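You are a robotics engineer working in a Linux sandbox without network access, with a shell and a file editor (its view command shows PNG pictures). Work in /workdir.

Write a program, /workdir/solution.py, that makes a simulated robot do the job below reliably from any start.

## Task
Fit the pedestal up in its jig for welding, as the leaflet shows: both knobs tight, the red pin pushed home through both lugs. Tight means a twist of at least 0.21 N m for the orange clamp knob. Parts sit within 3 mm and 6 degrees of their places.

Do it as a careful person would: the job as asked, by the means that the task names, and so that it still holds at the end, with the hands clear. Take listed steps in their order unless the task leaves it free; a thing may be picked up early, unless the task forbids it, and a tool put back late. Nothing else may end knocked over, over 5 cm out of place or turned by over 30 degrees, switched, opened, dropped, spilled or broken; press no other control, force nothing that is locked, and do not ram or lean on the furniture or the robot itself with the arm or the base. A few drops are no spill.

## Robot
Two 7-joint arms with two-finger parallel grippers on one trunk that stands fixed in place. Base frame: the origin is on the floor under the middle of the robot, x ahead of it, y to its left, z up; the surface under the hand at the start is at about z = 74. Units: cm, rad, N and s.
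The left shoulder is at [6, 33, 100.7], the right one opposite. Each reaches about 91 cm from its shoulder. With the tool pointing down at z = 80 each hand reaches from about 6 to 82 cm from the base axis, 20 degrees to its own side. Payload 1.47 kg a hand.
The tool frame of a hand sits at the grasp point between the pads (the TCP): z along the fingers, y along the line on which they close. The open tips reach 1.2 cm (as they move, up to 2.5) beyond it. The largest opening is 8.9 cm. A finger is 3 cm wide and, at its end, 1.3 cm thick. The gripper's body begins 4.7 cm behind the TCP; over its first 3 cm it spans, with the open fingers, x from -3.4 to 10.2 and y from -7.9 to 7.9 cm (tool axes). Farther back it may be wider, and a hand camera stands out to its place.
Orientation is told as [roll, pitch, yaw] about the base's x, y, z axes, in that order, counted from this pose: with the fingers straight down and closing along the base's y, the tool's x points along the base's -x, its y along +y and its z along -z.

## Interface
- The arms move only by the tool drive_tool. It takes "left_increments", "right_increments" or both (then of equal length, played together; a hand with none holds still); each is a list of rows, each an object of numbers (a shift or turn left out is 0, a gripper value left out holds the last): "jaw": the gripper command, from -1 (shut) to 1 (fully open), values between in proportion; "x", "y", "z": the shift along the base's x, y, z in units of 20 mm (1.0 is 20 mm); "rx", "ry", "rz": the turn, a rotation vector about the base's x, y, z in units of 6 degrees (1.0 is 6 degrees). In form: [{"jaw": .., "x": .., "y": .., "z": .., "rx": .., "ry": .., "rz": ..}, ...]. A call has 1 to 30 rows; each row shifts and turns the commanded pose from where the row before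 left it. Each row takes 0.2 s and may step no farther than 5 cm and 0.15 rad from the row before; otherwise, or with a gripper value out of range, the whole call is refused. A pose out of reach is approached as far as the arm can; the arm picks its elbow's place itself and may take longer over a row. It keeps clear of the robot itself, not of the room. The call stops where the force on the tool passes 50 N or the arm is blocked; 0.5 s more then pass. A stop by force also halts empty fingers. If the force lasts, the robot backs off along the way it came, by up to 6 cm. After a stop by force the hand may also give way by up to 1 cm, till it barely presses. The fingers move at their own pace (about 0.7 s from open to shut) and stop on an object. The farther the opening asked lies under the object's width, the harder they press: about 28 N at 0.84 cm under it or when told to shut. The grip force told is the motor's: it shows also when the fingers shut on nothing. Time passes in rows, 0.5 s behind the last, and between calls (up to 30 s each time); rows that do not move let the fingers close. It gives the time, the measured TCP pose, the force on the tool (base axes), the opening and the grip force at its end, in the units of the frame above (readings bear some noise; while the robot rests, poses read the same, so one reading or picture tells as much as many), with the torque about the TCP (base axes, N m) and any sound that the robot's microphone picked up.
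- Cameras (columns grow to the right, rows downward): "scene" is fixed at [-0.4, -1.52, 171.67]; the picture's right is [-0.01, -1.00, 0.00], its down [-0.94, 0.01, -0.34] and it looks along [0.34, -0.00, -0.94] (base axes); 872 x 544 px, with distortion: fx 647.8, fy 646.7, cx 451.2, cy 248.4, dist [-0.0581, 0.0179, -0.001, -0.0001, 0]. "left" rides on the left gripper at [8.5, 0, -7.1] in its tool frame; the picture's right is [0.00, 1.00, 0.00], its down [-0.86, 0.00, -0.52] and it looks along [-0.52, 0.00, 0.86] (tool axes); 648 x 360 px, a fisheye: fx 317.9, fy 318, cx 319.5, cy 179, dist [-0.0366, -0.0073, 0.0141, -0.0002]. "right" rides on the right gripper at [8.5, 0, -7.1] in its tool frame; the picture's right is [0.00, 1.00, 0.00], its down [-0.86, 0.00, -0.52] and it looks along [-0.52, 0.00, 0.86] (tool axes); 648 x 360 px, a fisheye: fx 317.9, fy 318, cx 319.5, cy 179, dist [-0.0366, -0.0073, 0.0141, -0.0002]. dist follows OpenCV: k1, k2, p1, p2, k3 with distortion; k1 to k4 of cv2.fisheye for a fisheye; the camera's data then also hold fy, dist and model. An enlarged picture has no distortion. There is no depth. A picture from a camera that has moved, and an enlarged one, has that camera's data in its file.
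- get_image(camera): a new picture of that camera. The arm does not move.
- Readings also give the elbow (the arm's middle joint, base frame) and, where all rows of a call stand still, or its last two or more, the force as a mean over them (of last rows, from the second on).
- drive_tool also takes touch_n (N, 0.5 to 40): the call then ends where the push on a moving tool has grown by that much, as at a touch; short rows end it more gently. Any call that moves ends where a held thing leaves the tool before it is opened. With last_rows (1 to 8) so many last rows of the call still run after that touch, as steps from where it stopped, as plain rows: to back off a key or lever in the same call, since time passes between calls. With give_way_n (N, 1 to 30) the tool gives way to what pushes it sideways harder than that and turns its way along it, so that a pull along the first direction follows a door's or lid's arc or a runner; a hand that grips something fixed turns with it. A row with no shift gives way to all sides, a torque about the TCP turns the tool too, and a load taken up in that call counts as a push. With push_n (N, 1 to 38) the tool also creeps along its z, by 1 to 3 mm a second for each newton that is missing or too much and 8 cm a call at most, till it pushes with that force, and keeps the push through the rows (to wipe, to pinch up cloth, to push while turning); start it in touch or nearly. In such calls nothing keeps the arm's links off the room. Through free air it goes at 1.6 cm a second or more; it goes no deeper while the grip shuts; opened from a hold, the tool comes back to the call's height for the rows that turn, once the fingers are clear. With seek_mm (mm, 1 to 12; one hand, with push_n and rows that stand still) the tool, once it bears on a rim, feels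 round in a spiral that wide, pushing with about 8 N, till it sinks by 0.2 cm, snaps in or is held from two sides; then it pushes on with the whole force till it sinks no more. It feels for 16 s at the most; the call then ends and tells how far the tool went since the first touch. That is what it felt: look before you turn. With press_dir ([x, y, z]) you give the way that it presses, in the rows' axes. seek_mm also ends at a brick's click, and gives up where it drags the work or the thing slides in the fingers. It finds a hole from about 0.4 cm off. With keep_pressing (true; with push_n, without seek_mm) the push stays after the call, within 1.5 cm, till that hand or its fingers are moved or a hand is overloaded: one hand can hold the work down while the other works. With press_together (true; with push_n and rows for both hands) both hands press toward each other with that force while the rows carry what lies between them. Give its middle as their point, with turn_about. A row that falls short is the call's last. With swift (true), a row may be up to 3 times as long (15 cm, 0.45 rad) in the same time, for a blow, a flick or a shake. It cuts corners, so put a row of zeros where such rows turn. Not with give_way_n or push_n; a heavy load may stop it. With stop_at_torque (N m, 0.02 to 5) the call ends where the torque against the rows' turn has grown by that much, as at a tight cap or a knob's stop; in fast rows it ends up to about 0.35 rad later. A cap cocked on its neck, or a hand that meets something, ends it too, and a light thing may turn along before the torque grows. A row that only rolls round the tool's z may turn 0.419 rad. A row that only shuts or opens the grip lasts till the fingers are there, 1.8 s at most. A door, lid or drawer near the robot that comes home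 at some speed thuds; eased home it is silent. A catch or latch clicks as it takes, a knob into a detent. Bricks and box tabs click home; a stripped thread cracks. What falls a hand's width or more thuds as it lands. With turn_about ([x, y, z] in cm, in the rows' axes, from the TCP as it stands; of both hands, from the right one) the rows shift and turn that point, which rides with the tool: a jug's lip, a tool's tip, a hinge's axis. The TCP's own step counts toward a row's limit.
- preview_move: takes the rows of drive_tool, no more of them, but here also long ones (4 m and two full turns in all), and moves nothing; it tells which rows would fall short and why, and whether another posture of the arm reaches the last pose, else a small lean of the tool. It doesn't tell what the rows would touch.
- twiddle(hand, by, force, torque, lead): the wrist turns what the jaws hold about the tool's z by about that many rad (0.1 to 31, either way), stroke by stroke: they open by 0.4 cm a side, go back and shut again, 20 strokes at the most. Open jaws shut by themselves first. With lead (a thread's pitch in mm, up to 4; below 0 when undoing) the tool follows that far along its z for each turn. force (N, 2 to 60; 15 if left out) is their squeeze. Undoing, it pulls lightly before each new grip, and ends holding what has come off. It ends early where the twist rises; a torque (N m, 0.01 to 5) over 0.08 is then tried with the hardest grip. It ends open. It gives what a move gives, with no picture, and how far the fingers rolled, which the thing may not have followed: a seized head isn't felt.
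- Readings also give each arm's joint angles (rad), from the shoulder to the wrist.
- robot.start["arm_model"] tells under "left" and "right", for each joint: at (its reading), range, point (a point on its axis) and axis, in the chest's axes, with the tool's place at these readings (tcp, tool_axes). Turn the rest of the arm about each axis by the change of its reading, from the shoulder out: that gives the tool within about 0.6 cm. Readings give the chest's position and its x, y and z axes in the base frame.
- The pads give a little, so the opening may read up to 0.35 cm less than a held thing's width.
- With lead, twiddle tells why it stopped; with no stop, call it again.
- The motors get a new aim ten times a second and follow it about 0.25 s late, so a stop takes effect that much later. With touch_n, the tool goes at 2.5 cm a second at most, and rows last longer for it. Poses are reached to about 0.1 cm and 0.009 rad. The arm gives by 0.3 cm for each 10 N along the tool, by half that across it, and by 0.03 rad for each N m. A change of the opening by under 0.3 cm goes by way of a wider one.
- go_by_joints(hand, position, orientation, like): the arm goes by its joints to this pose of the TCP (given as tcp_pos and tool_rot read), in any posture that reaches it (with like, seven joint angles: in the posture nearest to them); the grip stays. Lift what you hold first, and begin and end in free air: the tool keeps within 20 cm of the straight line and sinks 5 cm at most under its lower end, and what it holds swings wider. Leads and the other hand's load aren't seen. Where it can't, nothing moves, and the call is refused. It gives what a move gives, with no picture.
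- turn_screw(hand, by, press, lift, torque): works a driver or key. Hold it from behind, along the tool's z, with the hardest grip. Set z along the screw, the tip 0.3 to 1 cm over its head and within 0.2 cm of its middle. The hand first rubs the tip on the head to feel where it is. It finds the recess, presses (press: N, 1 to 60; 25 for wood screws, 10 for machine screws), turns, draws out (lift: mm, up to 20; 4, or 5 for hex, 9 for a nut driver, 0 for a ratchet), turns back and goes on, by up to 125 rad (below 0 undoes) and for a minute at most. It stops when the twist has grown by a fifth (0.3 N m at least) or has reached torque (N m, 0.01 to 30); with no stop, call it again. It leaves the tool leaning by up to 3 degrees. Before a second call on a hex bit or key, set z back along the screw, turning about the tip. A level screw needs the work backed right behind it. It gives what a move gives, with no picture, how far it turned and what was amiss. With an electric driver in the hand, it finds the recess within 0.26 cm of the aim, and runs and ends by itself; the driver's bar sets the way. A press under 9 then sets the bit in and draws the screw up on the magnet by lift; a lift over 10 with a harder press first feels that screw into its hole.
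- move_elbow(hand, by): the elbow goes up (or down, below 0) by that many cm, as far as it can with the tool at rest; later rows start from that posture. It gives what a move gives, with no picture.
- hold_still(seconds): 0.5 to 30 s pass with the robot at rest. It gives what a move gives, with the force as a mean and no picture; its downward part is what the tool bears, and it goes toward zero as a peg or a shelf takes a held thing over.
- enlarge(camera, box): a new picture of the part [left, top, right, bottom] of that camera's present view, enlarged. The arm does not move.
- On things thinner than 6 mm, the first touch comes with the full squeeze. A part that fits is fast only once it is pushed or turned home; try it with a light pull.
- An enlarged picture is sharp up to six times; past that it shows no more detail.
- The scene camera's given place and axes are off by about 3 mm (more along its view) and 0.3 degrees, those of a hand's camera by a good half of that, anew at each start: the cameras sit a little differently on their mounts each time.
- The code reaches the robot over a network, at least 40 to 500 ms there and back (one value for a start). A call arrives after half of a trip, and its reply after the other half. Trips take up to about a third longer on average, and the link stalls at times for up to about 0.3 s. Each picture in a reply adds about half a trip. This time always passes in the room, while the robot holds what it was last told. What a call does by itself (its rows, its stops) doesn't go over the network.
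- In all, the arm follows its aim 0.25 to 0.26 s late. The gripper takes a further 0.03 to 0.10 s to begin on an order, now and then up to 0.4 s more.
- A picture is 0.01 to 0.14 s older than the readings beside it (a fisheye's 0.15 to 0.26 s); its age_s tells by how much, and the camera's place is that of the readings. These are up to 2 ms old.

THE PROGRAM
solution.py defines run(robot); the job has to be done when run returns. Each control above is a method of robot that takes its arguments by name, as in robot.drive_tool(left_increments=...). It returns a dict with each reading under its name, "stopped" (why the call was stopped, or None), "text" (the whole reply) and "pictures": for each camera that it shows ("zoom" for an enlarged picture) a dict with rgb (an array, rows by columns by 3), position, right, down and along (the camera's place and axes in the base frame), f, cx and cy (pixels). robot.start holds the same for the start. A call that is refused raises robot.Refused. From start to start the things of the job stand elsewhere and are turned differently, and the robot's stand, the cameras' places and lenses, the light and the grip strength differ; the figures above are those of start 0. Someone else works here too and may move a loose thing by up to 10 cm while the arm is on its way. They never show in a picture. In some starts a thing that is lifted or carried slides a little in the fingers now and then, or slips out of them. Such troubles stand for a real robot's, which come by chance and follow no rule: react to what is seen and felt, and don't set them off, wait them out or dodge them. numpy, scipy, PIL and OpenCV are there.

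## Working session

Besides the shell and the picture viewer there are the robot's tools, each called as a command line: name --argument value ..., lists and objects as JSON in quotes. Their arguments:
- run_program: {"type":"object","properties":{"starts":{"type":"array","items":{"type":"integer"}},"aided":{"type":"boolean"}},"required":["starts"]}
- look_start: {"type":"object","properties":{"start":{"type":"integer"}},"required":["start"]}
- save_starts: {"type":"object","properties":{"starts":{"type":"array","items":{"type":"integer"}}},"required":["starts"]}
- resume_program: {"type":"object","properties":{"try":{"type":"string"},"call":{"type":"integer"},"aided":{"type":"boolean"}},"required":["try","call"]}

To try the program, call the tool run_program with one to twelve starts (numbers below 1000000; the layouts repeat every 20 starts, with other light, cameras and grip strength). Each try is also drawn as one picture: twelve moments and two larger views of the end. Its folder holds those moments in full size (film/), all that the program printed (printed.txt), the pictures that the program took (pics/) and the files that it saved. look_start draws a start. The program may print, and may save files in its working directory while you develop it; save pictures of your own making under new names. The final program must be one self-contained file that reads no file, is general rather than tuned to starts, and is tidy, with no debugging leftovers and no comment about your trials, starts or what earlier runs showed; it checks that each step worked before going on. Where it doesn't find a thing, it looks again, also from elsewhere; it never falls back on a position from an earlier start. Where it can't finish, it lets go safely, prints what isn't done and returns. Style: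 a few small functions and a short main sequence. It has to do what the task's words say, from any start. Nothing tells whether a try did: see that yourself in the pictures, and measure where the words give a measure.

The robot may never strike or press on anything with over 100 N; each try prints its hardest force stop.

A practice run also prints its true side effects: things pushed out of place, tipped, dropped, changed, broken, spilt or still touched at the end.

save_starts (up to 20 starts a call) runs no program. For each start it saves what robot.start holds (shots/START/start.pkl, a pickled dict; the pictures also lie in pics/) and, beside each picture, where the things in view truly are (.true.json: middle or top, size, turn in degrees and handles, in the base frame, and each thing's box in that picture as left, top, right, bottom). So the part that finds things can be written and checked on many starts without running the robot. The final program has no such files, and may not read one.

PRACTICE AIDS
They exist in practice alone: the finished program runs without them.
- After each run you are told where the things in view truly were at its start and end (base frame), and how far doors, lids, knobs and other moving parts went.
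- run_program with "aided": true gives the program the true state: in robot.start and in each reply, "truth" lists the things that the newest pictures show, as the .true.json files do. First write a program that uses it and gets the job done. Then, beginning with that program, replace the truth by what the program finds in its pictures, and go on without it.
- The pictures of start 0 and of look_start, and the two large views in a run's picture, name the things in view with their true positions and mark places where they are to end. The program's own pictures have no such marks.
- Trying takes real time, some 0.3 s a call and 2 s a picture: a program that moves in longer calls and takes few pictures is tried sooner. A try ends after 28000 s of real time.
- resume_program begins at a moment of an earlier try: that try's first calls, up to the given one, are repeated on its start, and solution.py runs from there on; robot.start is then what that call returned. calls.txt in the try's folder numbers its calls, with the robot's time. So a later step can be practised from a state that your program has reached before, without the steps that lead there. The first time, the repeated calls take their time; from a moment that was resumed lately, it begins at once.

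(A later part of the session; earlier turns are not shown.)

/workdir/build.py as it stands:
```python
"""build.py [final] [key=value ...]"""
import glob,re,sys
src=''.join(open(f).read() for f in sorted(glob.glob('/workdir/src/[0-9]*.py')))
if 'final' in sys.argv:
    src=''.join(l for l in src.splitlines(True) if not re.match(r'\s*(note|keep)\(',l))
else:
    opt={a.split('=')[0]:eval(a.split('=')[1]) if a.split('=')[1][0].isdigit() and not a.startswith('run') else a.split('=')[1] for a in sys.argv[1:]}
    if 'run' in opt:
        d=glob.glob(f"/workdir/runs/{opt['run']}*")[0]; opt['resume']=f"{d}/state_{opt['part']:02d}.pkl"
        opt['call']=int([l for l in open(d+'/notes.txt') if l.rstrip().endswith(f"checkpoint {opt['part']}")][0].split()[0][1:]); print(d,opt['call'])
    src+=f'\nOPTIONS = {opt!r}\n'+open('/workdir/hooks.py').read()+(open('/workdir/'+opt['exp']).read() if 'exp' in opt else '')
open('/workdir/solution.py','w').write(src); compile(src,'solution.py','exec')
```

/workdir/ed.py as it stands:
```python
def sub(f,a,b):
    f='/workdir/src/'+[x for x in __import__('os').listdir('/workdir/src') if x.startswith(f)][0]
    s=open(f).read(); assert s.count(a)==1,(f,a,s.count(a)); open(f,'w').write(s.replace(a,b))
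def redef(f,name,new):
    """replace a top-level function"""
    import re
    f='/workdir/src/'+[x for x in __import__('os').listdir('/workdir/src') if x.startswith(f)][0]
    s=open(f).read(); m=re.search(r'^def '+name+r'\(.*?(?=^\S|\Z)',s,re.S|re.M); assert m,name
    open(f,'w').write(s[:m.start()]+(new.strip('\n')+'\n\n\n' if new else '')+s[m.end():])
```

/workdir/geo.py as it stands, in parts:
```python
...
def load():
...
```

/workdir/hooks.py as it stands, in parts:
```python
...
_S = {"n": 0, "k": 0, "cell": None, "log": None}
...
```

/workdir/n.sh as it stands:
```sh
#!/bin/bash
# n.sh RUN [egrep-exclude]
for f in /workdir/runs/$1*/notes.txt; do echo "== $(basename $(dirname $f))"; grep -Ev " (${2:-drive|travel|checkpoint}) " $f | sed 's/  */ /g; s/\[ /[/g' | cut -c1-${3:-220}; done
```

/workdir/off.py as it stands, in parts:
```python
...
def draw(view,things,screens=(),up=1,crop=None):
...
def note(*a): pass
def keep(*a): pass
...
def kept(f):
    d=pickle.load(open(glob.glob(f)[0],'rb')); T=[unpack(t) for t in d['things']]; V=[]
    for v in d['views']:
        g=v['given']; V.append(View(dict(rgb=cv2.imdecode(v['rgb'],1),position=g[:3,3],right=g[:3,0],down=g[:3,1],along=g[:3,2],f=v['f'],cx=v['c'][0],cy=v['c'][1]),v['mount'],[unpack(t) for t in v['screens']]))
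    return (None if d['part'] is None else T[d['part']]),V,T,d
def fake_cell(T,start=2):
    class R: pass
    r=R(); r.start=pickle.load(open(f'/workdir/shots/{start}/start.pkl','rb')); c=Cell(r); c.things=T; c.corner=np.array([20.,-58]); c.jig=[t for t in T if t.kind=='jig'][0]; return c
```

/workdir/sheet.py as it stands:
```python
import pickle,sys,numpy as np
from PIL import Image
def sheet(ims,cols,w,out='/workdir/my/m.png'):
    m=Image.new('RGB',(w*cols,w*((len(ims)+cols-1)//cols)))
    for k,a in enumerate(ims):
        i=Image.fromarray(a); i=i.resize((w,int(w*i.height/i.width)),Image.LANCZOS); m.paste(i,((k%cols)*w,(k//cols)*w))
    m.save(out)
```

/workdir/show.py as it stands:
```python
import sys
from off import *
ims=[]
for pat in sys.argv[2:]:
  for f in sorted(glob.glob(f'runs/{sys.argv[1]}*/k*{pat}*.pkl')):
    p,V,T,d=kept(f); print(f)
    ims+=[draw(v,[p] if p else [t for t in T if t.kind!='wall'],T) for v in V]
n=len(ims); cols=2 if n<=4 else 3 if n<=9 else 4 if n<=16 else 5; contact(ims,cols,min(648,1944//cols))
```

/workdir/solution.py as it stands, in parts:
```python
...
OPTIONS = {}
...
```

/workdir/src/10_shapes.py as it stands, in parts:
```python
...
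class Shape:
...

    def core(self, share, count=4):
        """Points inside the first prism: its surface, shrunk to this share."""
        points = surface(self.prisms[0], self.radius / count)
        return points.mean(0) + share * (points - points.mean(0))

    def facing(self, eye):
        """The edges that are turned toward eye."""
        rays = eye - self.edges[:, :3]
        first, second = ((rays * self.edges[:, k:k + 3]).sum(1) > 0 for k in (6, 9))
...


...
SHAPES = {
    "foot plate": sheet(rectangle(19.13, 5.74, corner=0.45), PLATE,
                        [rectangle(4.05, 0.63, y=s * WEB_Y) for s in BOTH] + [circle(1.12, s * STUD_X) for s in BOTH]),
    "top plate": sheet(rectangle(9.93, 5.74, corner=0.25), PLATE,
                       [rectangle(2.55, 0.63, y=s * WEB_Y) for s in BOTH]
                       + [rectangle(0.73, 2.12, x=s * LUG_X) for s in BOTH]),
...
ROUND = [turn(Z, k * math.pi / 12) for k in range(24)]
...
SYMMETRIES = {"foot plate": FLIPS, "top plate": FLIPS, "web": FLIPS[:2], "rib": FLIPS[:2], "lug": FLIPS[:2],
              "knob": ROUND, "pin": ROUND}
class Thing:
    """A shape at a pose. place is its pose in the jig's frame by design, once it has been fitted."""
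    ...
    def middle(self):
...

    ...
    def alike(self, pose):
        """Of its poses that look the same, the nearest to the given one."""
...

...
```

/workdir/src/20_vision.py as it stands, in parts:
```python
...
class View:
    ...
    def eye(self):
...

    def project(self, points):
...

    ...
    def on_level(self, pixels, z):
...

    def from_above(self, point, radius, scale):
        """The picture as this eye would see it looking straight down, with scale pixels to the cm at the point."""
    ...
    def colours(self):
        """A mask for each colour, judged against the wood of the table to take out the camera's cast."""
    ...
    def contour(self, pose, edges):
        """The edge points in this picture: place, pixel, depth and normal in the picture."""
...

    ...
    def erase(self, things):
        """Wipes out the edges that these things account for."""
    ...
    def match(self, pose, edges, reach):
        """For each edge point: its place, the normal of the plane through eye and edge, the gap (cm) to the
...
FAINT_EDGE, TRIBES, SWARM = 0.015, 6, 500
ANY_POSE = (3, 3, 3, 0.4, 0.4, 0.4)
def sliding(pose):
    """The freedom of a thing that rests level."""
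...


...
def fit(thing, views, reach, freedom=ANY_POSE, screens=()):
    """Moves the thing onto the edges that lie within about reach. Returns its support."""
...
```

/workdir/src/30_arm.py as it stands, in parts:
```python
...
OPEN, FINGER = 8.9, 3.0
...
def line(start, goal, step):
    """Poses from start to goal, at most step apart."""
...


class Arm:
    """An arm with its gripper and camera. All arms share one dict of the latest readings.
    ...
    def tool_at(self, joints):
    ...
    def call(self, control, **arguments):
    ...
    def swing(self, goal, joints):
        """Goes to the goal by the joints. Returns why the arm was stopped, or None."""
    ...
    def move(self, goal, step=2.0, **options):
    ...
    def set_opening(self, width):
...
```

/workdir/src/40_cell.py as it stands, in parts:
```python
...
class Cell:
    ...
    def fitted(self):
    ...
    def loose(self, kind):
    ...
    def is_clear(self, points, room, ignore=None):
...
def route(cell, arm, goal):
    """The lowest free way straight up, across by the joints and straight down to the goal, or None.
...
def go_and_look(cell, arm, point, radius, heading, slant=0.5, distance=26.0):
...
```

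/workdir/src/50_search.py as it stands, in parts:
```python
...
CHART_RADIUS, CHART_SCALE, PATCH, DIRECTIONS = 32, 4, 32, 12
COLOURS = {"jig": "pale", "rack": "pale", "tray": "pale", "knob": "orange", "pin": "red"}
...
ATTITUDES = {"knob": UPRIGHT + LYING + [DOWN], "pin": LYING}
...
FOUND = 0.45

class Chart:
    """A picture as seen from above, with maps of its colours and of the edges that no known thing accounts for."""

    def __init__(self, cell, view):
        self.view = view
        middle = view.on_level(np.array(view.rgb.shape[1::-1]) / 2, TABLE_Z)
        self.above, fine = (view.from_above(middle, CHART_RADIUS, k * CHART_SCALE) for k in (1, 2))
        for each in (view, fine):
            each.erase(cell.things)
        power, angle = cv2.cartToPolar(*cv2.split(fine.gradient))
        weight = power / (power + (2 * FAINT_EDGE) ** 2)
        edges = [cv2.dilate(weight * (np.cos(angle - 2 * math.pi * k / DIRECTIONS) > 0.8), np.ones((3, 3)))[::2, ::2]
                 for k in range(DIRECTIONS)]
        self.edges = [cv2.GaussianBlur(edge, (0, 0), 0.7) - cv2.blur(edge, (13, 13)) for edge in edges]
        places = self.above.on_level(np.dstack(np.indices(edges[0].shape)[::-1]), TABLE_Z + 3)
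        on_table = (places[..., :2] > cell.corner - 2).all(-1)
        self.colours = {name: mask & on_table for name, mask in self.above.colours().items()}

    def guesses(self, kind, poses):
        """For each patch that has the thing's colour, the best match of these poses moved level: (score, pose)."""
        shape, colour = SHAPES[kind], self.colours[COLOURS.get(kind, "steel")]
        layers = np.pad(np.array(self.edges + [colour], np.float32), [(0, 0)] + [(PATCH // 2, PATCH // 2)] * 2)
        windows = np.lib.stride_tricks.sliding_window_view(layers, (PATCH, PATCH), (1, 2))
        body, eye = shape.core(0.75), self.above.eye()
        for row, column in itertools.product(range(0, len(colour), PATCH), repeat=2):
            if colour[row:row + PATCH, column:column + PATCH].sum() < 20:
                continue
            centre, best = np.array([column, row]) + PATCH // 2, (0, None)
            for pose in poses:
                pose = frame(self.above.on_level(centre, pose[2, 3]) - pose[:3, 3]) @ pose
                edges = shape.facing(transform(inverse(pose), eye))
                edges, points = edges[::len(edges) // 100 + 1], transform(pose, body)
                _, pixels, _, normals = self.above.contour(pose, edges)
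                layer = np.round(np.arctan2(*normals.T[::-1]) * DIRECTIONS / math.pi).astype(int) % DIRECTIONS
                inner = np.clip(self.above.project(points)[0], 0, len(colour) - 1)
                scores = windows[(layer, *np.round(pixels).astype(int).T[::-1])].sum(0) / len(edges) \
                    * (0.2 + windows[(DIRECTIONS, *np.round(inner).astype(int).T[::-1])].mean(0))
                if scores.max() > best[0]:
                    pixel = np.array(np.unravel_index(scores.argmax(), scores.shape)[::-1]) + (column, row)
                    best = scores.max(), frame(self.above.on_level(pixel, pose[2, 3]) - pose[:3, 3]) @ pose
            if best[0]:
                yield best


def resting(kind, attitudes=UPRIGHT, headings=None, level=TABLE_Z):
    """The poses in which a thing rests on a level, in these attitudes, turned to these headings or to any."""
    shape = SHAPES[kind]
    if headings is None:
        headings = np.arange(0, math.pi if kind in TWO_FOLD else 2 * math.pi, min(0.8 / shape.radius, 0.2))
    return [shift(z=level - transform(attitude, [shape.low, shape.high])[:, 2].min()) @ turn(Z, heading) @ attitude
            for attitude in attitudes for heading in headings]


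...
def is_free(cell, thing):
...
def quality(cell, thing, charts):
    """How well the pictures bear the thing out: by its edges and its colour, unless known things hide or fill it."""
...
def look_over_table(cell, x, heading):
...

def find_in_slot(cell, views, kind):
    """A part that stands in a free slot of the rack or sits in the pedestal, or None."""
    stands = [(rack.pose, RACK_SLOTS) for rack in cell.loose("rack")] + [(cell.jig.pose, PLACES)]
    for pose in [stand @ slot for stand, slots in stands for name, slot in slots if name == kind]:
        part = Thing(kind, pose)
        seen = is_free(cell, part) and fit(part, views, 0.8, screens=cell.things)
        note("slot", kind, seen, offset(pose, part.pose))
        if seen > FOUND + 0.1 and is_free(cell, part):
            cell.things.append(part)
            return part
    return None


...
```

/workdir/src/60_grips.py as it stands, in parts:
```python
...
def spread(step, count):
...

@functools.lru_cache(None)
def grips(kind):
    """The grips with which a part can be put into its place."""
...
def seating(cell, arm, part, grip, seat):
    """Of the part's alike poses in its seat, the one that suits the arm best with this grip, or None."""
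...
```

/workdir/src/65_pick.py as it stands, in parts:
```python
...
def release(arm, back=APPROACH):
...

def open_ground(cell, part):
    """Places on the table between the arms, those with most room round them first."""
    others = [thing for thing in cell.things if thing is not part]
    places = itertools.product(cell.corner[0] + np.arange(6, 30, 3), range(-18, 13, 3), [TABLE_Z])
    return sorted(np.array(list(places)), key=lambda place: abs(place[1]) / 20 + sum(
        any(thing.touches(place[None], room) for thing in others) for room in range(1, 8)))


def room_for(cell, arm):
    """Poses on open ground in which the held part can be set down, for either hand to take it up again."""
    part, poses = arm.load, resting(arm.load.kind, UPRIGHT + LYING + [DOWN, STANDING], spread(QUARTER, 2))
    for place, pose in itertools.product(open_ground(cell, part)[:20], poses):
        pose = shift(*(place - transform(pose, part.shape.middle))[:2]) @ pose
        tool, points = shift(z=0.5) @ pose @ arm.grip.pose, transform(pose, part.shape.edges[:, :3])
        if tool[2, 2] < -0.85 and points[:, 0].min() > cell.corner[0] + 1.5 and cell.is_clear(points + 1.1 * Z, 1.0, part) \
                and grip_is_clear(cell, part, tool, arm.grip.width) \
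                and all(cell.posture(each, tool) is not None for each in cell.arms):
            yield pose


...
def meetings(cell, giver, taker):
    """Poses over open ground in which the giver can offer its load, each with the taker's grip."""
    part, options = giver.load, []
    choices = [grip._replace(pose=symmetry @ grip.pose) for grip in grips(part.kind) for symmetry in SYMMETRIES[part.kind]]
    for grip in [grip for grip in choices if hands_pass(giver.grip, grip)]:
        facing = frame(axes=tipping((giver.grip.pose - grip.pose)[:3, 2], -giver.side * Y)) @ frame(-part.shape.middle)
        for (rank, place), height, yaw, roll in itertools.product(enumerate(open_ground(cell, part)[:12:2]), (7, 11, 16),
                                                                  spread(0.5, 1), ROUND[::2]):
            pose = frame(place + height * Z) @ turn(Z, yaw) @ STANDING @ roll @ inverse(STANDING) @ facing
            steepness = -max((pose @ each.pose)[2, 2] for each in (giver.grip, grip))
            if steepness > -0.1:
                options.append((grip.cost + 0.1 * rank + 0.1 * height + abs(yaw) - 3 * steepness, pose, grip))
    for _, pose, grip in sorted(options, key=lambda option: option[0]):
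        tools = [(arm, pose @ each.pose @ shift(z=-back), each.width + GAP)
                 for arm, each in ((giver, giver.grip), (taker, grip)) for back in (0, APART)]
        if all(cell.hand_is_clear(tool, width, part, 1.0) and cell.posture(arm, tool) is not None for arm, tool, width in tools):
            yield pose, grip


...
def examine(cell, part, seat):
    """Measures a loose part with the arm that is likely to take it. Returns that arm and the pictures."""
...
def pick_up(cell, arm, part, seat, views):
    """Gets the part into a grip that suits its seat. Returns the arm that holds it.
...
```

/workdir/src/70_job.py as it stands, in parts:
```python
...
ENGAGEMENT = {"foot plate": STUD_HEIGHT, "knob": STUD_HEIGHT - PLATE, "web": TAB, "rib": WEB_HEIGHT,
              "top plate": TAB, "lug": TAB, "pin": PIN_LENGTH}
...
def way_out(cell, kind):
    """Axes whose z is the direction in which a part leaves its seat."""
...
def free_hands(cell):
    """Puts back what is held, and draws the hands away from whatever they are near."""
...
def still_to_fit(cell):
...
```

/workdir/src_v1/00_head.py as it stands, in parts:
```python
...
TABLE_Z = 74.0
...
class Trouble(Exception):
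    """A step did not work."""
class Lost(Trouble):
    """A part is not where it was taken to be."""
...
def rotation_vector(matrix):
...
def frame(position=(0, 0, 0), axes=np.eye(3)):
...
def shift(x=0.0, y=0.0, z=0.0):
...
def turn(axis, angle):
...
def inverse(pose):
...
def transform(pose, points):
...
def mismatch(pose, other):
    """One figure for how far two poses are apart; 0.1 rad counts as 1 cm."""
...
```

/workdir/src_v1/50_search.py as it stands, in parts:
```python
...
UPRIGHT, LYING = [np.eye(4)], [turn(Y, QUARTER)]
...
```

```bash
cd /workdir && python3 - <<'E'
from ed import *
sub('65','range(-18, 13, 3)','range(-27, 13, 3)')
sub('65','open_ground(cell, part)[:20]','open_ground(cell, part)')
sub('65','''    part, options = giver.load, []
    choices = [grip._replace(pose=symmetry @ grip.pose) for grip in grips(part.kind) for symmetry in SYMMETRIES[part.kind]]
''','''    part, places, options = giver.load, open_ground(cell, giver.load), []
    choices = [grip._replace(pose=symmetry @ grip.pose) for grip in grips(part.kind)[:2]
               for symmetry in SYMMETRIES[part.kind][::6 if part.kind == "knob" else 1]]
''')
sub('65','enumerate(open_ground(cell, part)[:12:2]), (7, 11, 16),','enumerate(places[:15:2] + places[15::12]), (7, 11, 16),')
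E
python3 t21.py | sed 's/  */ /g' | grep -E "web|knob"
```

```text
web [3.7 2.5 2.091] [1. 0. 0.] | [36. 0. 81.] [-0.79 0. 0. ] [0.79 0. 0. ] 0.0 | [ 34. -27. 74.] 1.2
web [3.7 2.5 2.091] [-1. 0. 0.] | [36. 0. 81.] [ 0.79 -0. -3.14] [0.79 0. 0. ] 0.0 | [ 34. -27. 74.] 1.0
web [-3.7 2.5 2.091] [1. 0. 0.] | [36. 0. 81.] [-0.79 0. 0. ] [0.79 0. 0. ] 0.0 | [ 34. -27. 74.] 1.1
web [-3.7 2.5 2.091] [-1. 0. 0.] | [36. 0. 81.] [ 0.79 -0. -3.14] [0.79 0. 0. ] 0.0 | [ 34. -27. 74.] 1.2
knob [ 0. 0. -1.24] [1. 0. 0.] | [36. 0. 85.] [-1.57 -0.52 -0. ] [-1.57 0.52 3.14] 0.5 | [ 36. -27. 77.] 1.7
knob [-1.74 0. -0.2 ] [0. 0. 1.] | [36. 0. 81.] [0.36 0.75 1.82] [ 0.36 -0.75 1.32] 0.5 | [ 36. -25. 76.] 1.1
knob [-1.74 0. -0.2 ] [ 0. 0. -1.] | [36. 0. 81.] [-0.36 -0.75 -1.32] [-0.36 0.75 -1.82] 0.5 | [ 38. -27. 76.] 1.8
web [3.7 2.5 2.091] [1. 0. 0.] | [ 26.5 -12. 81. ] [-0.79 0. 0.5 ] [0.79 0. 0.5 ] 0.0 | [ 30. -26. 74.] 4.7
web [3.7 2.5 2.091] [-1. 0. 0.] | [ 26.5 -12. 81. ] [ 0.79 -0.52 -3.14] [0.79 0.52 0. ] 0.0 | [ 30. -26. 74.] 3.5
web [-3.7 2.5 2.091] [1. 0. 0.] | [26.5 3. 81. ] [-0.79 0. 0. ] [-0.79 -0. -3.14] 0.0 | [ 30. -22. 74.] 1.5
web [-3.7 2.5 2.091] [-1. 0. 0.] | [26.5 3. 81. ] [ 0.79 -0. -3.14] [-0.79 -0. -3.14] 0.0 | [ 30. -22. 74.] 1.8
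knob [ 0. 0. -1.24] [1. 0. 0.] | [26.5 0. 85. ] [ 1.57 -0. -3.14] [-1.57 -0. -3.14] 0.5 | [26. 0. 77.] 4.1
knob [-1.74 0. -0.2 ] [0. 0. 1.] | [26.5 0. 81. ] [0.36 0.75 1.82] [ 0.36 -0.75 1.32] 0.5 | [ 28. -18. 76.] 2.5
knob [-1.74 0. -0.2 ] [ 0. 0. -1.] | [26.5 0. 81. ] [-0.36 -0.75 -1.32] [-0.36 0.75 -1.82] 0.5 | [ 31. -24. 76.] 2.8
```

```bash
cd /workdir && cat > e_drop.py <<'E'

_swing = Arm.swing
_D = {"done": set(), "rng": np.random.default_rng(OPTIONS.get("seed", 0))}
def _drop_swing(self, goal, joints):
    key = len(_S["cell"].fitted())
    if self.load and key not in _D["done"] and np.linalg.norm((goal - self.pose)[:2, 3]) > 5:
        _D["done"].add(key)
        f = _D["rng"].uniform(0.05, 0.95); j = self.joints + f * (joints - self.joints)
        _swing(self, self.tool_at(j), j)
        note("DROP", self.load.kind, round(f, 2), self.load.middle())
        w = self.grip.width
        self.set_opening(min(w + 1.5, OPEN)); self.call("hold_still", seconds=1.0); self.move(shift(z=3) @ self.aim) if False else None
        part, self.load = self.load, None
        raise Lost(part, "dropped on purpose")
    return _swing(self, goal, joints)
Arm.swing = _drop_swing
MAX_SETBACKS = OPTIONS.get("setbacks", 14)
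E
python3 build.py run=022_start5 part=3 exp=e_drop.py seed=1 setbacks=10
```

```text
/workdir/runs/022_start5 182
```

resume_program --try "022_start5" --call 182

```text
start 5: the program ran to its end; ended at 1233 s after 326 calls; force stops 0; side effects: none; picture: runs/023_start5/film.png
truly, at the start (base frame, cm): long foot plate middle [51.3, 17.1, 75.5], turned -138.0 degrees; short top plate middle [38.1, -8.3, 75.2], turned 21.0 degrees; long web middle [62.5, 8.0, 77.5], turned -90.0 degrees; cross rib middle [62.5, -13.5, 76.9], turned -90.0 degrees; eye lug middle [62.5, -24.0, 76.8], turned -90.0 degrees; long web middle [62.5, -4.0, 77.5], turned -90.0 degrees; cross rib middle [62.5, -18.5, 76.9], turned -90.0 degrees; eye lug middle [62.5, -29.0, 76.8], turned -90.0 degrees; red gauge pin middle [50.4, -37.0, 76.4], turned 0.0 degrees; orange clamp knob middle [42.7, -30.2, 75.6], turned -110.0 degrees; orange clamp knob middle [59.1, -38.6, 75.6], turned 24.0 degrees; pedestal leaflet middle [83.2, -16.4, 87.3], turned -89.0 degrees; blue plug middle [49.3, 35.2, 74.8], turned 0.0 degrees; red plug middle [44.9, 35.8, 74.8], turned 0.0 degrees; white plug middle [40.5, 34.9, 74.8], turned 0.0 degrees; yellow plug middle [53.7, 37.2, 74.8], turned 0.0 degrees
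truly, at the end (base frame, cm): long foot plate middle [47.0, -13.0, 76.7], turned -90.0 degrees; short top plate middle [38.1, -8.3, 75.2], turned 21.0 degrees; long web middle [62.5, 8.0, 77.5], turned -90.0 degrees; cross rib middle [62.5, -13.5, 76.9], turned -90.0 degrees; eye lug middle [62.5, -24.0, 76.8], turned -90.0 degrees; long web middle [57.1, -8.6, 77.4], turned 5.0 degrees; cross rib middle [62.5, -18.5, 76.9], turned -90.0 degrees; eye lug middle [62.5, -29.0, 76.8], turned -90.0 degrees; red gauge pin middle [50.4, -37.0, 76.4], turned 0.0 degrees; orange clamp knob middle [47.0, -21.0, 78.6], turned 99.0 degrees; orange clamp knob middle [47.0, -5.0, 78.6], turned -81.0 degrees; white plug middle [40.5, 34.9, 74.8], turned 0.0 degrees; red plug middle [44.9, 35.8, 74.8], turned 0.0 degrees; green plug middle [36.1, 37.8, 74.8], turned 0.0 degrees; blue plug middle [49.3, 35.2, 74.8], turned 0.0 degrees; yellow plug middle [53.7, 37.2, 74.8], turned 0.0 degrees
Stopped: the web is not where it was. Not fitted: web, web, rib, rib, top plate, lug, lug, pin.
```

```bash
cd /workdir; ./n.sh 023 "drive|travel|checkpoint|sits|inspected" 150 | sed -n 5,36p; f=$(ls runs/023_start5 | grep search | head -1); python3 show.py 023 ${f:1:10}
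```

```text
#195 t639 c8 down [-0.135 -0.077 0.045 0.005 0. 0.001] None
#196 t640 c8 shut 0.500 [-0.145 -0.047 0.085 -0.003 0.006 0.001]
#198 t645 c8 DROP web 0.510 [56.307 -8.537 84.223]
#200 t648 c8 SETBACK dropped on purpose
#210 t664 c10 slot web 0.627 [0.231 -0.954 1.263 -0.338 -0.012 -0.067]
#210 t664 c10 slot web False [0. 0. 0. 0. 0. 0.]
#210 t664 c11 slot web 0.566 [-0.674 -0.402 1.297 0.077 -0.004 0.019]
#231 t702 c17 located web [51.524 -13.365 79.397] 0.464
#234 t706 c18 over web [51.524 -13.369 79.398] 0.723
#235 t708 c19 grasp right 0.000 [-0.495 0.005 -1.567]
#237 t713 c19 down [0.035 0.018 0.019 0.003 0. 0. ] None
#238 t714 c19 shut 0.000 [-0.035 0.101 -0.015 0.003 0. 0. ]
#238 t714 c19 SETBACK the fingers missed the web
#262 t762 c24 located web [51.823 -14.445 79.133] 0.364
#268 t771 c26 located web [51.525 -14.669 79.609] 0.342
#268 t771 c26 SETBACK the web is not where it was
#275 t786 c28 slot web 0.559 [0.587 0.334 -0.335 -0.438 0.003 -0.01 ]
#296 t826 c32 located web [60.364 -5.623 78.585] 0.269
#302 t835 c34 located web [60.764 -4.777 77.596] 0.231
#302 t835 c34 SETBACK the web is not where it was
#309 t850 c35 slot web 0.728 [0.247 -1.039 0.46 -0.194 0.009 0.079]
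#330 t889 c39 located web [62.243 -3.643 76.717] 0.385
#336 t899 c42 located web [62.87 -3.844 77.132] 0.306
#336 t899 c42 SETBACK the web is not where it was
#343 t914 c43 slot web 0.706 [0.136 -1.126 0.313 -0.117 0.002 -0.009]
#364 t956 c48 located web [63.779 -4.12 77.051] 0.263
#370 t966 c50 located web [62.062 -3.765 77.198] 0.360
#370 t966 c50 SETBACK the web is not where it was
#377 t980 c52 slot web 0.725 [-0.17 -0.764 0.282 -0.137 0.006 0.052]
#398 t1022 c57 located web [62.335 -3.61 76.731] 0.398
#404 t1031 c58 located web [63.098 -3.871 77.061] 0.330
#404 t1031 c58 SETBACK the web is not where it was
runs/023_start5/k003_search_.pkl
```

View /workdir/my/m.png

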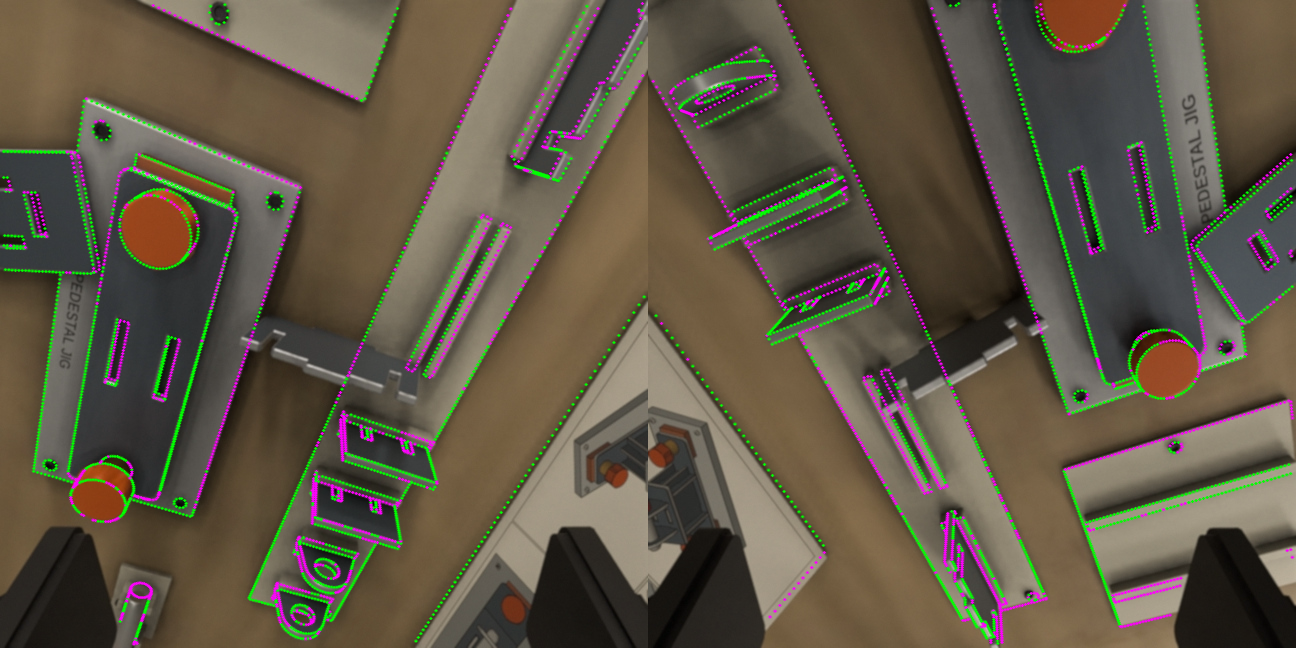

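```bash
cd /workdir && cat > e_data.py <<'E'

def assemble(cell):
    rng = np.random.default_rng(OPTIONS.get("seed", 0))
    for n, (kind, place) in enumerate([p for p in still_to_fit(cell) if p[0] in OPTIONS.get("kinds", "web,rib,lug,pin").split(",")][::-1]):
        try:
            seat = cell.jig.pose @ place
            part = min(cell.loose(kind), key=lambda t: t.middle()[1])
            arm, views = examine(cell, part, seat)
            arm = pick_up(cell, arm, part, seat, views)
            goal = frame((ENGAGEMENT[kind] + 1.2) * way_out(cell, kind)[:, 2] + 3 * Z) @ seating(cell, arm, part, arm.grip, seat) @ arm.grip.pose
            start, end, joints = route(cell, arm, goal)
            arm.move(start)
            f = rng.uniform(0.05, 0.8); j = arm.joints + f * (joints - arm.joints); j2 = arm.joints + (f + 0.2) * (joints - arm.joints)
            arm.swing(arm.tool_at(j), j); arm.load = None
            poses = [arm.aim] + line(arm.aim, arm.tool_at(j2), 1.5)
            rows = [dict(zip(("x", "y", "z", "rx", "ry", "rz"), np.r_[(b - a)[:3, 3] / 2, rotation_vector(b[:3, :3] @ a[:3, :3].T) / math.radians(6)].tolist())) for a, b in zip(poses, poses[1:])]
            rows[len(rows) // 3]["jaw"] = min(2 * (arm.grip.width + 1.5) / OPEN - 1, 1.0)
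            arm.call("drive_tool", **{arm.hand + "_increments": rows}); arm.aim = arm.pose
            near = transform(arm.pose @ inverse(arm.grip.pose), part.shape.middle)
            release(arm); cell.things.remove(part); note("DROP", kind, f, near)
            near[2] = TABLE_Z + 2
            views = [go_and_look(cell, arm, near, 16, h, 0.5, 34.0) for h in (-2.4, -0.8, 0.8, 2.4)]
            cell.things.append(part); part.pose = frame(near); keep(cell, "drop", part, views); cell.things.remove(part)
        except Trouble as t:
            note("SETBACK", t); free_hands(cell)
E
python3 build.py run=022_start5 part=3 exp=e_data.py seed=2
```

```text
/workdir/runs/022_start5 182
```

resume_program --try "022_start5" --call 182

```text
start 5: the program ran to its end; ended at 978 s after 227 calls; force stops 0; side effects: none; picture: runs/024_start5/film.png
truly, at the start (base frame, cm): long foot plate middle [51.3, 17.1, 75.5], turned -138.0 degrees; short top plate middle [38.1, -8.3, 75.2], turned 21.0 degrees; long web middle [62.5, 8.0, 77.5], turned -90.0 degrees; cross rib middle [62.5, -13.5, 76.9], turned -90.0 degrees; eye lug middle [62.5, -24.0, 76.8], turned -90.0 degrees; long web middle [62.5, -4.0, 77.5], turned -90.0 degrees; cross rib middle [62.5, -18.5, 76.9], turned -90.0 degrees; eye lug middle [62.5, -29.0, 76.8], turned -90.0 degrees; red gauge pin middle [50.4, -37.0, 76.4], turned 0.0 degrees; orange clamp knob middle [42.7, -30.2, 75.6], turned -110.0 degrees; orange clamp knob middle [59.1, -38.6, 75.6], turned 24.0 degrees; pedestal leaflet middle [83.2, -16.4, 87.3], turned -89.0 degrees; blue plug middle [49.3, 35.2, 74.8], turned 0.0 degrees; red plug middle [44.9, 35.8, 74.8], turned 0.0 degrees; white plug middle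 [40.5, 34.9, 74.8], turned 0.0 degrees; yellow plug middle [53.7, 37.2, 74.8], turned 0.0 degrees
truly, at the end (base frame, cm): long foot plate middle [47.0, -13.0, 76.7], turned -90.0 degrees; short top plate middle [38.1, -8.3, 75.2], turned 21.0 degrees; long web middle [63.0, 5.0, 76.0], turned -31.0 degrees; cross rib middle [54.2, -13.8, 75.1], turned 0.0 degrees; eye lug middle [55.6, -19.8, 74.3], turned 73.0 degrees; long web middle [55.0, -2.1, 75.3], turned -40.0 degrees; cross rib middle [60.9, -16.0, 76.9], turned -63.0 degrees; eye lug middle [51.6, -20.9, 77.8], turned -90.0 degrees; red gauge pin middle [54.1, -27.7, 75.1], turned 179.0 degrees; orange clamp knob middle [47.0, -21.0, 78.6], turned 99.0 degrees; orange clamp knob middle [47.0, -5.0, 78.6], turned -81.0 degrees; white plug middle [40.5, 34.9, 74.8], turned 0.0 degrees; red plug middle [44.9, 35.8, 74.8], turned 0.0 degrees; green plug middle [36.1, 37.8, 74.8], turned 0.0 degrees; blue plug middle [49.3, 35.2, 74.8], turned 0.0 degrees; yellow plug middle [53.7, 37.2, 74.8], turned 0.0 degrees
```

```bash
cd /workdir; ./n.sh 024 | grep -E "DROP|SETB|EXC"; cat > t22.py <<'E'
import sys
from off import *
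ims=[]
for f in sorted(glob.glob(f'runs/{sys.argv[1]}*/k*drop*'))[::int(sys.argv[2])]:
    p,V,T,d=kept(f); T.remove(p)
    for v in V[1:3]:
        v.erase(T); g=np.linalg.norm(v.gradient,axis=-1); w=g/(g+(2*FAINT_EDGE)**2)
        ims+=[v.rgb,np.dstack([(w*255).astype(np.uint8)]*3)]
contact(ims,4,430)
E
python3 t22.py 024 2
```

```text
#202 t641 c5 DROP pin 0.246 [49.971 -29.874 83.597]
#234 t690 c11 DROP lug 0.274 [56.308 -19.136 85.701]
#266 t738 c17 DROP lug 0.661 [49.38 -15.923 88.534]
#299 t794 c24 DROP rib 0.119 [57.976 -14.933 84.632]
#331 t845 c29 DROP rib 0.500 [52.08 -15.231 87.552]
#363 t901 c34 DROP web 0.596 [49.461 -10.974 84.616]
#395 t955 c40 DROP web 0.191 [59.962 0.211 84.5 ]
```

View /workdir/my/m.png

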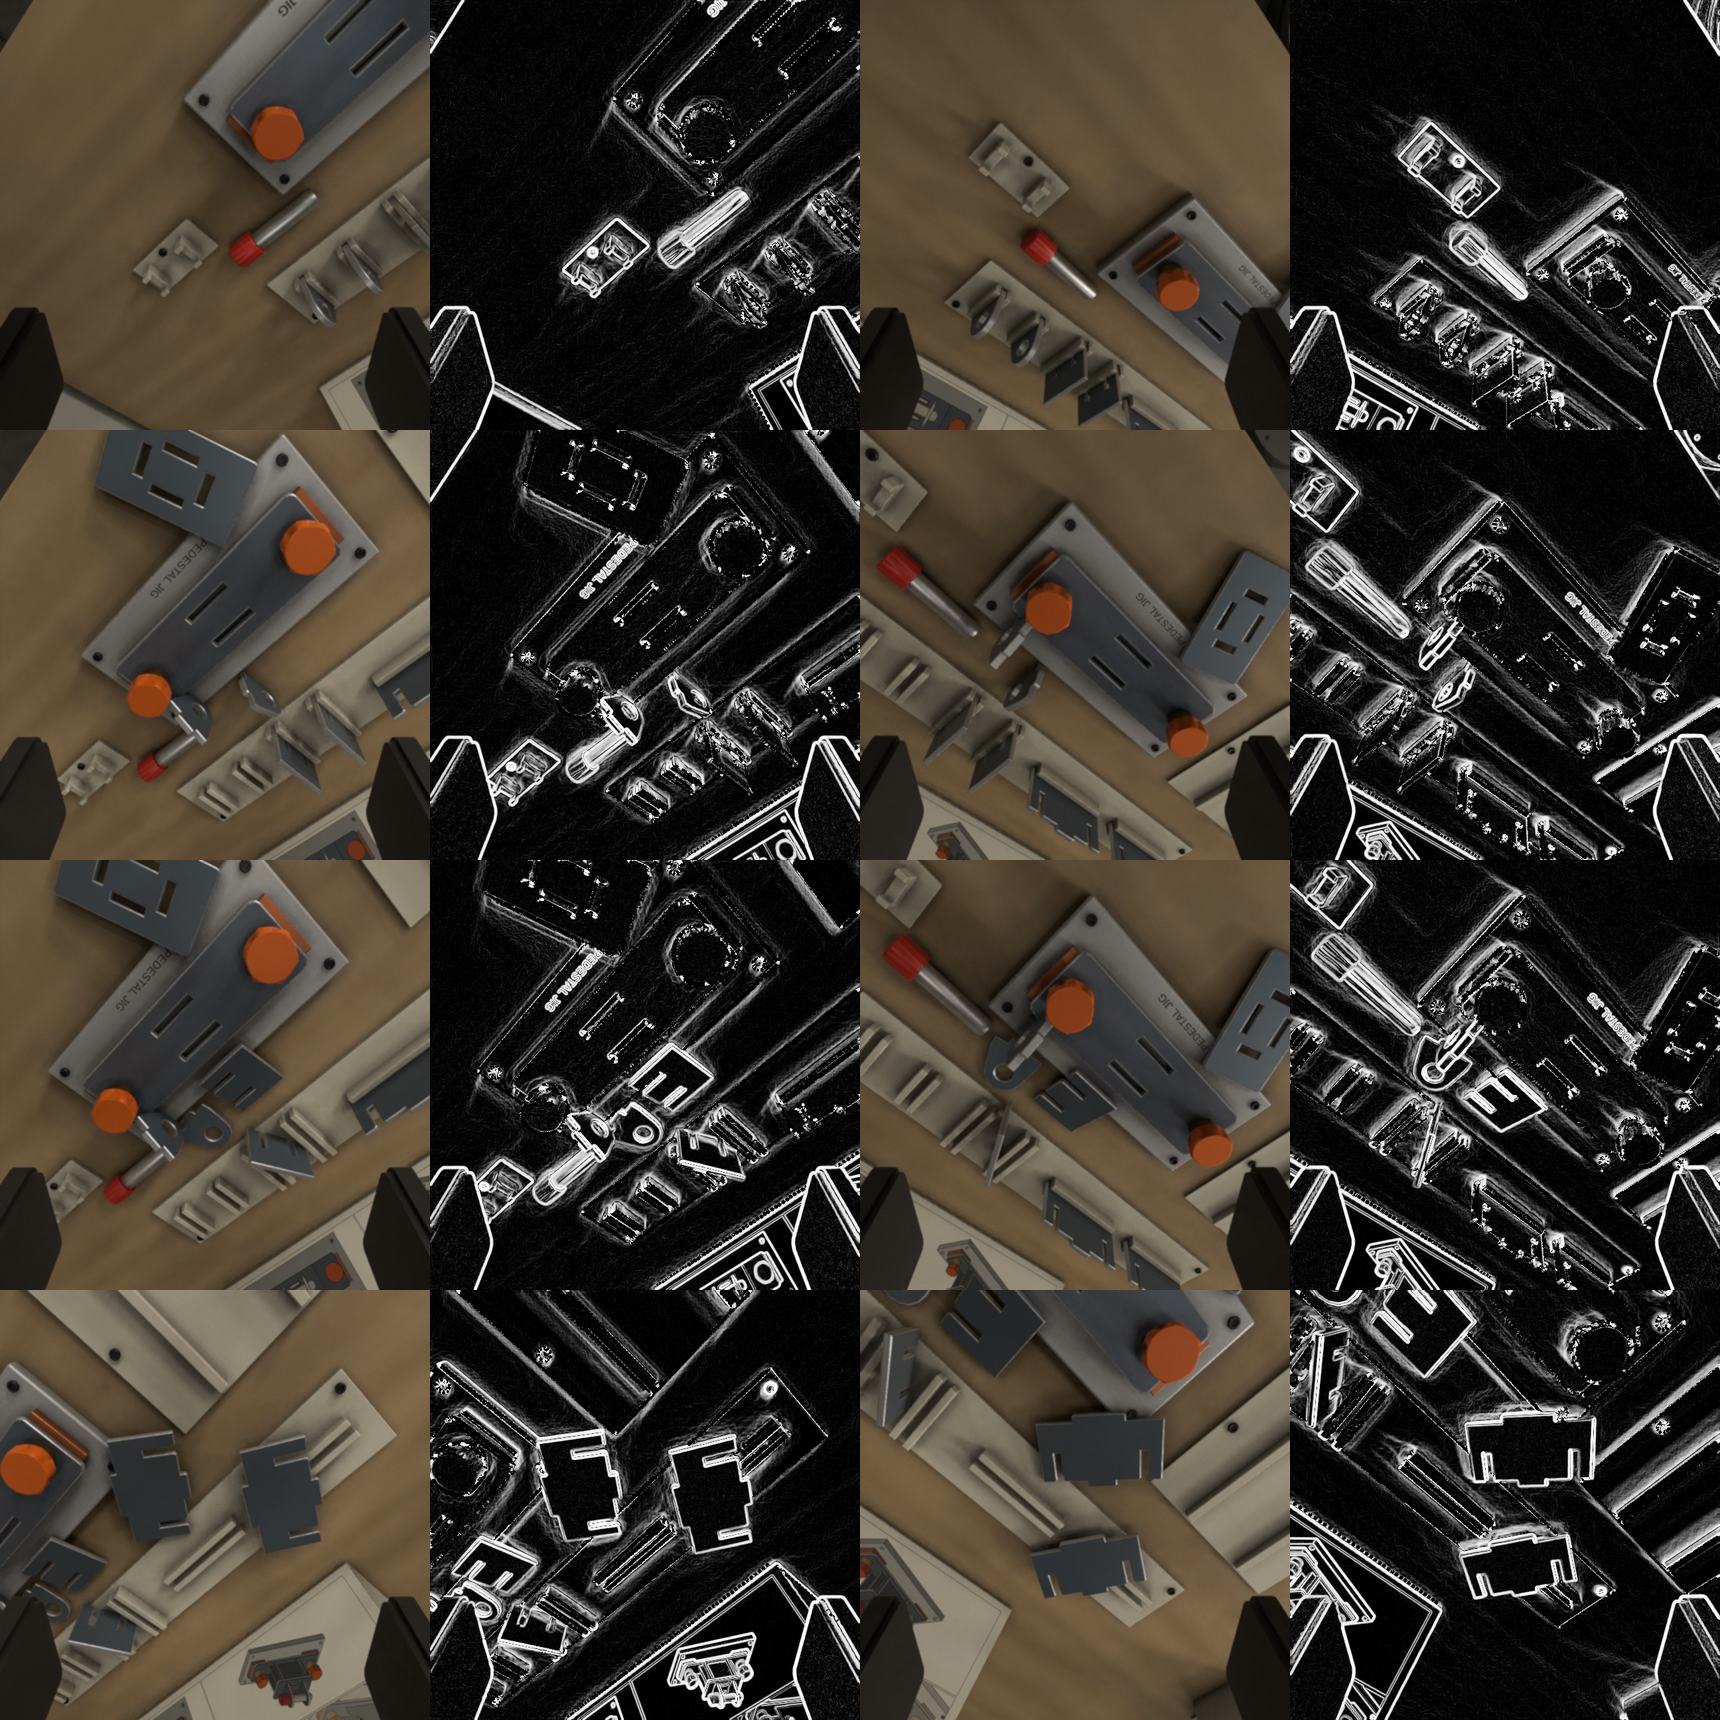

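```bash
cd /workdir && python3 - <<'E'
from ed import *
s=open('src/50_search.py').read()
a=s.index('class Chart:'); b=s.index('def resting(')
s=s[:a]+'''class Chart:
    """A picture as seen from above, with maps of its colours and of the edges that no known thing accounts for."""

    def __init__(self, cell, view):
        self.view = view
        middle = view.on_level(np.array(view.rgb.shape[1::-1]) / 2, TABLE_Z)
        self.above, fine = (view.from_above(middle, CHART_RADIUS, k * CHART_SCALE) for k in (1, 2))
        for each in (view, fine):
            each.erase(cell.things)
        power, angle = cv2.cartToPolar(*cv2.split(fine.gradient))
        weight = power / (power + (2 * FAINT_EDGE) ** 2)
        self.busy = cv2.GaussianBlur(weight[::2, ::2] ** 3, (0, 0), 1.5 * CHART_SCALE)
        edges = [cv2.dilate(weight * (np.cos(angle - 2 * math.pi * k / DIRECTIONS) > 0.8), np.ones((3, 3)))[::2, ::2]
                 for k in range(DIRECTIONS)]
        edges = [cv2.GaussianBlur(edge, (0, 0), 0.7) - cv2.blur(edge, (13, 13)) for edge in edges]
        places = self.above.on_level(np.dstack(np.indices(self.busy.shape)[::-1]), TABLE_Z + 3)
        on_table = (places[..., :2] > cell.corner - 2).all(-1)
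        self.colours = {name: mask & on_table for name, mask in self.above.colours().items()}
        self.windows = {name: windows(layer) for name, layer in {"edges": edges, **self.colours}.items()}

    def cells(self, points):
        """The rows and the columns in which the points show."""
        return tuple(np.clip(self.above.project(points)[0].round().astype(int), 0, len(self.busy) - 1).T[::-1])

    def scores(self, kind, pose):
        """How well a thing matches at this pose, and moved by up to half a patch along rows and columns."""
        edges = SHAPES[kind].facing(transform(inverse(pose), self.above.eye()))
        edges = edges[::len(edges) // 100 + 1]
        points, _, _, normals = self.above.contour(pose, edges)
        layers = np.round(np.arctan2(*normals.T[::-1]) * DIRECTIONS / math.pi).astype(int) % DIRECTIONS
        colour = self.windows[COLOURS.get(kind, "steel")][self.cells(transform(pose, SHAPES[kind].core(0.75)))]
        return self.windows["edges"][(layers, *self.cells(points))].sum(0) / len(edges) * (0.2 + colour.mean(0))

    def guesses(self, kind, poses):
        """For each patch that has the thing's colour, the best match of these poses moved level: (score, pose)."""
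        def moved(pose, pixel):
            return frame(self.above.on_level(pixel, pose[2, 3]) - pose[:3, 3]) @ pose

        for row, column in itertools.product(range(0, len(self.busy), PATCH), repeat=2):
            if self.colours[COLOURS.get(kind, "steel")][row:row + PATCH, column:column + PATCH].sum() >= 20:
                scores = np.array([self.scores(kind, moved(pose, np.add((column, row), PATCH // 2))) for pose in poses])
                best, down, right = np.unravel_index(scores.argmax(), scores.shape)
                yield scores.max(), moved(poses[best], (column + right, row + down))


'''+s[b:]
s=s.replace('class Chart:','''def windows(layers):
    """For each pixel, the patch round it."""
    padding = [(0, 0)] * (np.ndim(layers) - 2) + [(PATCH // 2, PATCH // 2)] * 2
    return np.lib.stride_tricks.sliding_window_view(np.pad(np.float32(layers), padding), (PATCH, PATCH), (-2, -1))


class Chart:''')
open('src/50_search.py','w').write(s)
sub('10','''    def core(self, share, count=4):''','''    @functools.lru_cache(None)
    def core(self, share, count=4):''')
redef('50','find','''
def best_match(cell, charts, candidates, fixed=False):
    """Fits the first few candidates. The best one is taken for a thing on the table if it is good enough."""
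    matches = []
    for thing in candidates:
        if all(mismatch(known.alike(thing.pose), thing.pose) > 1.5 for score, known in matches if score > FOUND):
            fit(thing, [chart.view for chart in charts], 0.7, sliding(thing.pose) if fixed else ANY_POSE, cell.things)
            matches.append((quality(cell, thing, charts), thing))
        if len(matches) == 5:
            break
    score, thing = max(matches, key=lambda match: match[0], default=(0, None))
    note("find", thing and thing.kind, score, thing and thing.middle(), thing and thing.pose[2, :3], np.array([round(m[0], 2) for m in matches]))
    if score < FOUND - 0.1 * fixed:
        return None
    cell.things.append(thing)
    return thing


def find(cell, charts, kind, poses, fixed=False):
    """A new thing in one of these poses, moved level, or None. A loose thing may lie on others."""
    def lowest(pose, eye):
        ray = eye - pose[:3, 3]
        raised = (Thing(kind, frame(rise * ray / ray[2]) @ pose) for rise in np.arange(0, 0.1 if fixed else 2.6, 0.5))
        return next((thing for thing in raised if cell.is_clear(thing.points()[::3], -0.24)), None)

    guesses = [(score, pose, chart.view.eye()) for chart in charts for score, pose in chart.guesses(kind, poses)]
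    candidates = (lowest(pose, eye) for _, pose, eye in sorted(guesses, key=lambda guess: -guess[0]))
    return best_match(cell, charts, filter(None, candidates), fixed)


def any_attitude(kind):
    """Turns, about 15 degrees apart, for all the ways in which a part can lie."""
    spins, tilts = (ROUND[:1], 13) if SYMMETRIES[kind] is ROUND else (ROUND, 7)
    return [turn(Z, heading) @ turn(Y, tilt) @ spin for tilt in np.arange(tilts) * math.pi / 12 for spin in spins
            for heading in np.linspace(0, 2 * math.pi, 1 + int(21 * math.sin(tilt)), endpoint=False)]


def busy_places(cell, charts, near):
    """Places round near where all the charts show unexplained edges, the busiest first."""
    places = near + np.array(list(itertools.product(spread(1, 14), spread(1, 14), np.arange(0.5, 10))))
    business = np.prod([chart.busy[chart.cells(places)] + 0.01 for chart in charts], 0)
    for _ in range(4):
        place = places[business.argmax()]
        yield place
        business[np.linalg.norm(places - place, axis=1) < 4] = 0


def find_tumbled(cell, charts, kind, centre):
    """A new part at any angle with its middle near the centre, or None. All the charts vote on each pose."""
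    places = centre + np.array(list(itertools.product(spread(0.33, 9), repeat=3)))
    cells = [tuple(np.clip(np.subtract(chart.cells(places), chart.cells([centre])) + PATCH // 2, 0, PATCH - 1))
             for chart in charts]
    guesses = []
    for attitude in any_attitude(kind):
        pose = attitude @ frame(-SHAPES[kind].middle)
        votes = sum(chart.scores(kind, frame(centre) @ pose)[each] for chart, each in zip(charts, cells))
        guesses.append((votes.max(), Thing(kind, frame(places[votes.argmax()]) @ pose)))
    candidates = (thing for _, thing in sorted(guesses, key=lambda guess: -guess[0]))
    return best_match(cell, charts, (thing for thing in candidates if cell.is_clear(thing.points()[::3], -0.7) and is_free(cell, thing)))
''')
redef('50','find_in_slot','')
redef('50','search','''
def search_round(cell, kind, near):
    """Looks at a place from four sides for a loose part, which may have fallen there."""
    arm = cell.arms[int(near[1] > cell.jig.pose[1, 3] + 12)]
    arm.set_opening(OPEN)
    views = [go_and_look(cell, arm, near + 2 * Z, 17, heading, 0.5, 34.0) for heading in (-2.4, -0.8, 0.8, 2.4)]
    keep(cell, "search", None, views)
    charts = [Chart(cell, view) for view in views]
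    return find(cell, charts, kind, resting(kind, ATTITUDES.get(kind, UPRIGHT))) \\
        or next(filter(None, (find_tumbled(cell, charts, kind, place) for place in busy_places(cell, charts, near))), None)


def search(cell, kind, near=None):
    """Looks for a loose part: round a place first, then over the whole table from two sides."""
    part = near is not None and search_round(cell, kind, near)
    for x, heading in ((40, math.pi), (46, 0)):
        if not part:
            charts = [Chart(cell, view) for view in look_over_table(cell, x, heading)]
            part = find(cell, charts, kind, resting(kind, ATTITUDES.get(kind, UPRIGHT)))
    if not part:
        raise Trouble(f"the {kind} is nowhere to be seen")
    return part
''')
E
cat > t23.py <<'E'
import off,sys
from off import *
off.note=lambda *a: print('  %.0f'%time.process_time(),*[round(float(x),2) if isinstance(x,(float,np.floating)) else x for x in a])
ims=[]; found=[]
for f in sorted(glob.glob(f'runs/{sys.argv[1]}*/k*drop*')):
    p,V,T,d=kept(f); T.remove(p); T+=found; cell=fake_cell(T); cell.corner=np.array([cell.jig.pose[0,3]-17,cell.jig.pose[1,3]-45])
    it=iter(V); off.go_and_look=lambda *a: next(it); cell.arms[0].set_opening=cell.arms[1].set_opening=lambda w:None
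    print(p.kind); t=search_round(cell,p.kind,np.r_[p.pose[:2,3],74])
    if t:
        found.append(t); V=kept(f)[1]; ims+=[draw(v,[t],cell.things,crop=1.8,up=2) for v in V[1:3]]
contact(ims,6,300)
E
python3 t23.py 024 | sed 's/  */ /g'; python3 -c "
from off import *
st=pickle.load(open('runs/022_start5/state_03.pkl','rb')); print([(t['kind'],t['pose'][:3,3]) for t in st['things'] if 'pin' in t['kind']])"
```

```text
pin
 9 find pin 0.62 [ 54.416 -27.182 75.053] [-0.998 0.037 0.051] [0.62 0.22 0.35 0.23 0.36]
lug
 19 find lug 0.47 [ 28.319 -23.027 74.236] [0.537 0.247 0.807] [0. 0.47 0. 0. 0.12]
lug
 27 find lug 0.2 [ 28.366 -17.762 74.519] [ 0.199 -0.095 0.975] [0.17 0.03 0. 0.2 0. ]
 42 find lug 0.62 [ 51.641 -20.941 77.697] [ 0.435 -0.901 -0.002] [0.62 0.62 0.62 0.62 0.62]
rib
 50 find rib 0.0 [ 27.45 -20.251 73.576] [-0.062 0.036 0.997] [0. 0. 0. 0. 0.]
 69 find rib 0.53 [ 60.969 -16.046 76.771] [0.004 1. 0.027] [0.53 0.27 0.15 0. 0.16]
rib
 80 find rib 0.66 [ 53.893 -13.759 75.042] [-0.357 -0.002 0.934] [0.62 0.65 0.66 0.64 0.31]
web
 95 find web 0.61 [55.065 -2.148 75.286] [-0.105 -0.133 0.986] [0.61 0.61 0.61 0.61 0.23]
web
 109 find web 0.58 [62.946 4.998 75.974] [ 0.017 -0.026 1. ] [0.56 0.58 0.56 0.56 0. ]
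[('pin', array([ 50.498, -39.088,  76.004]))]
```

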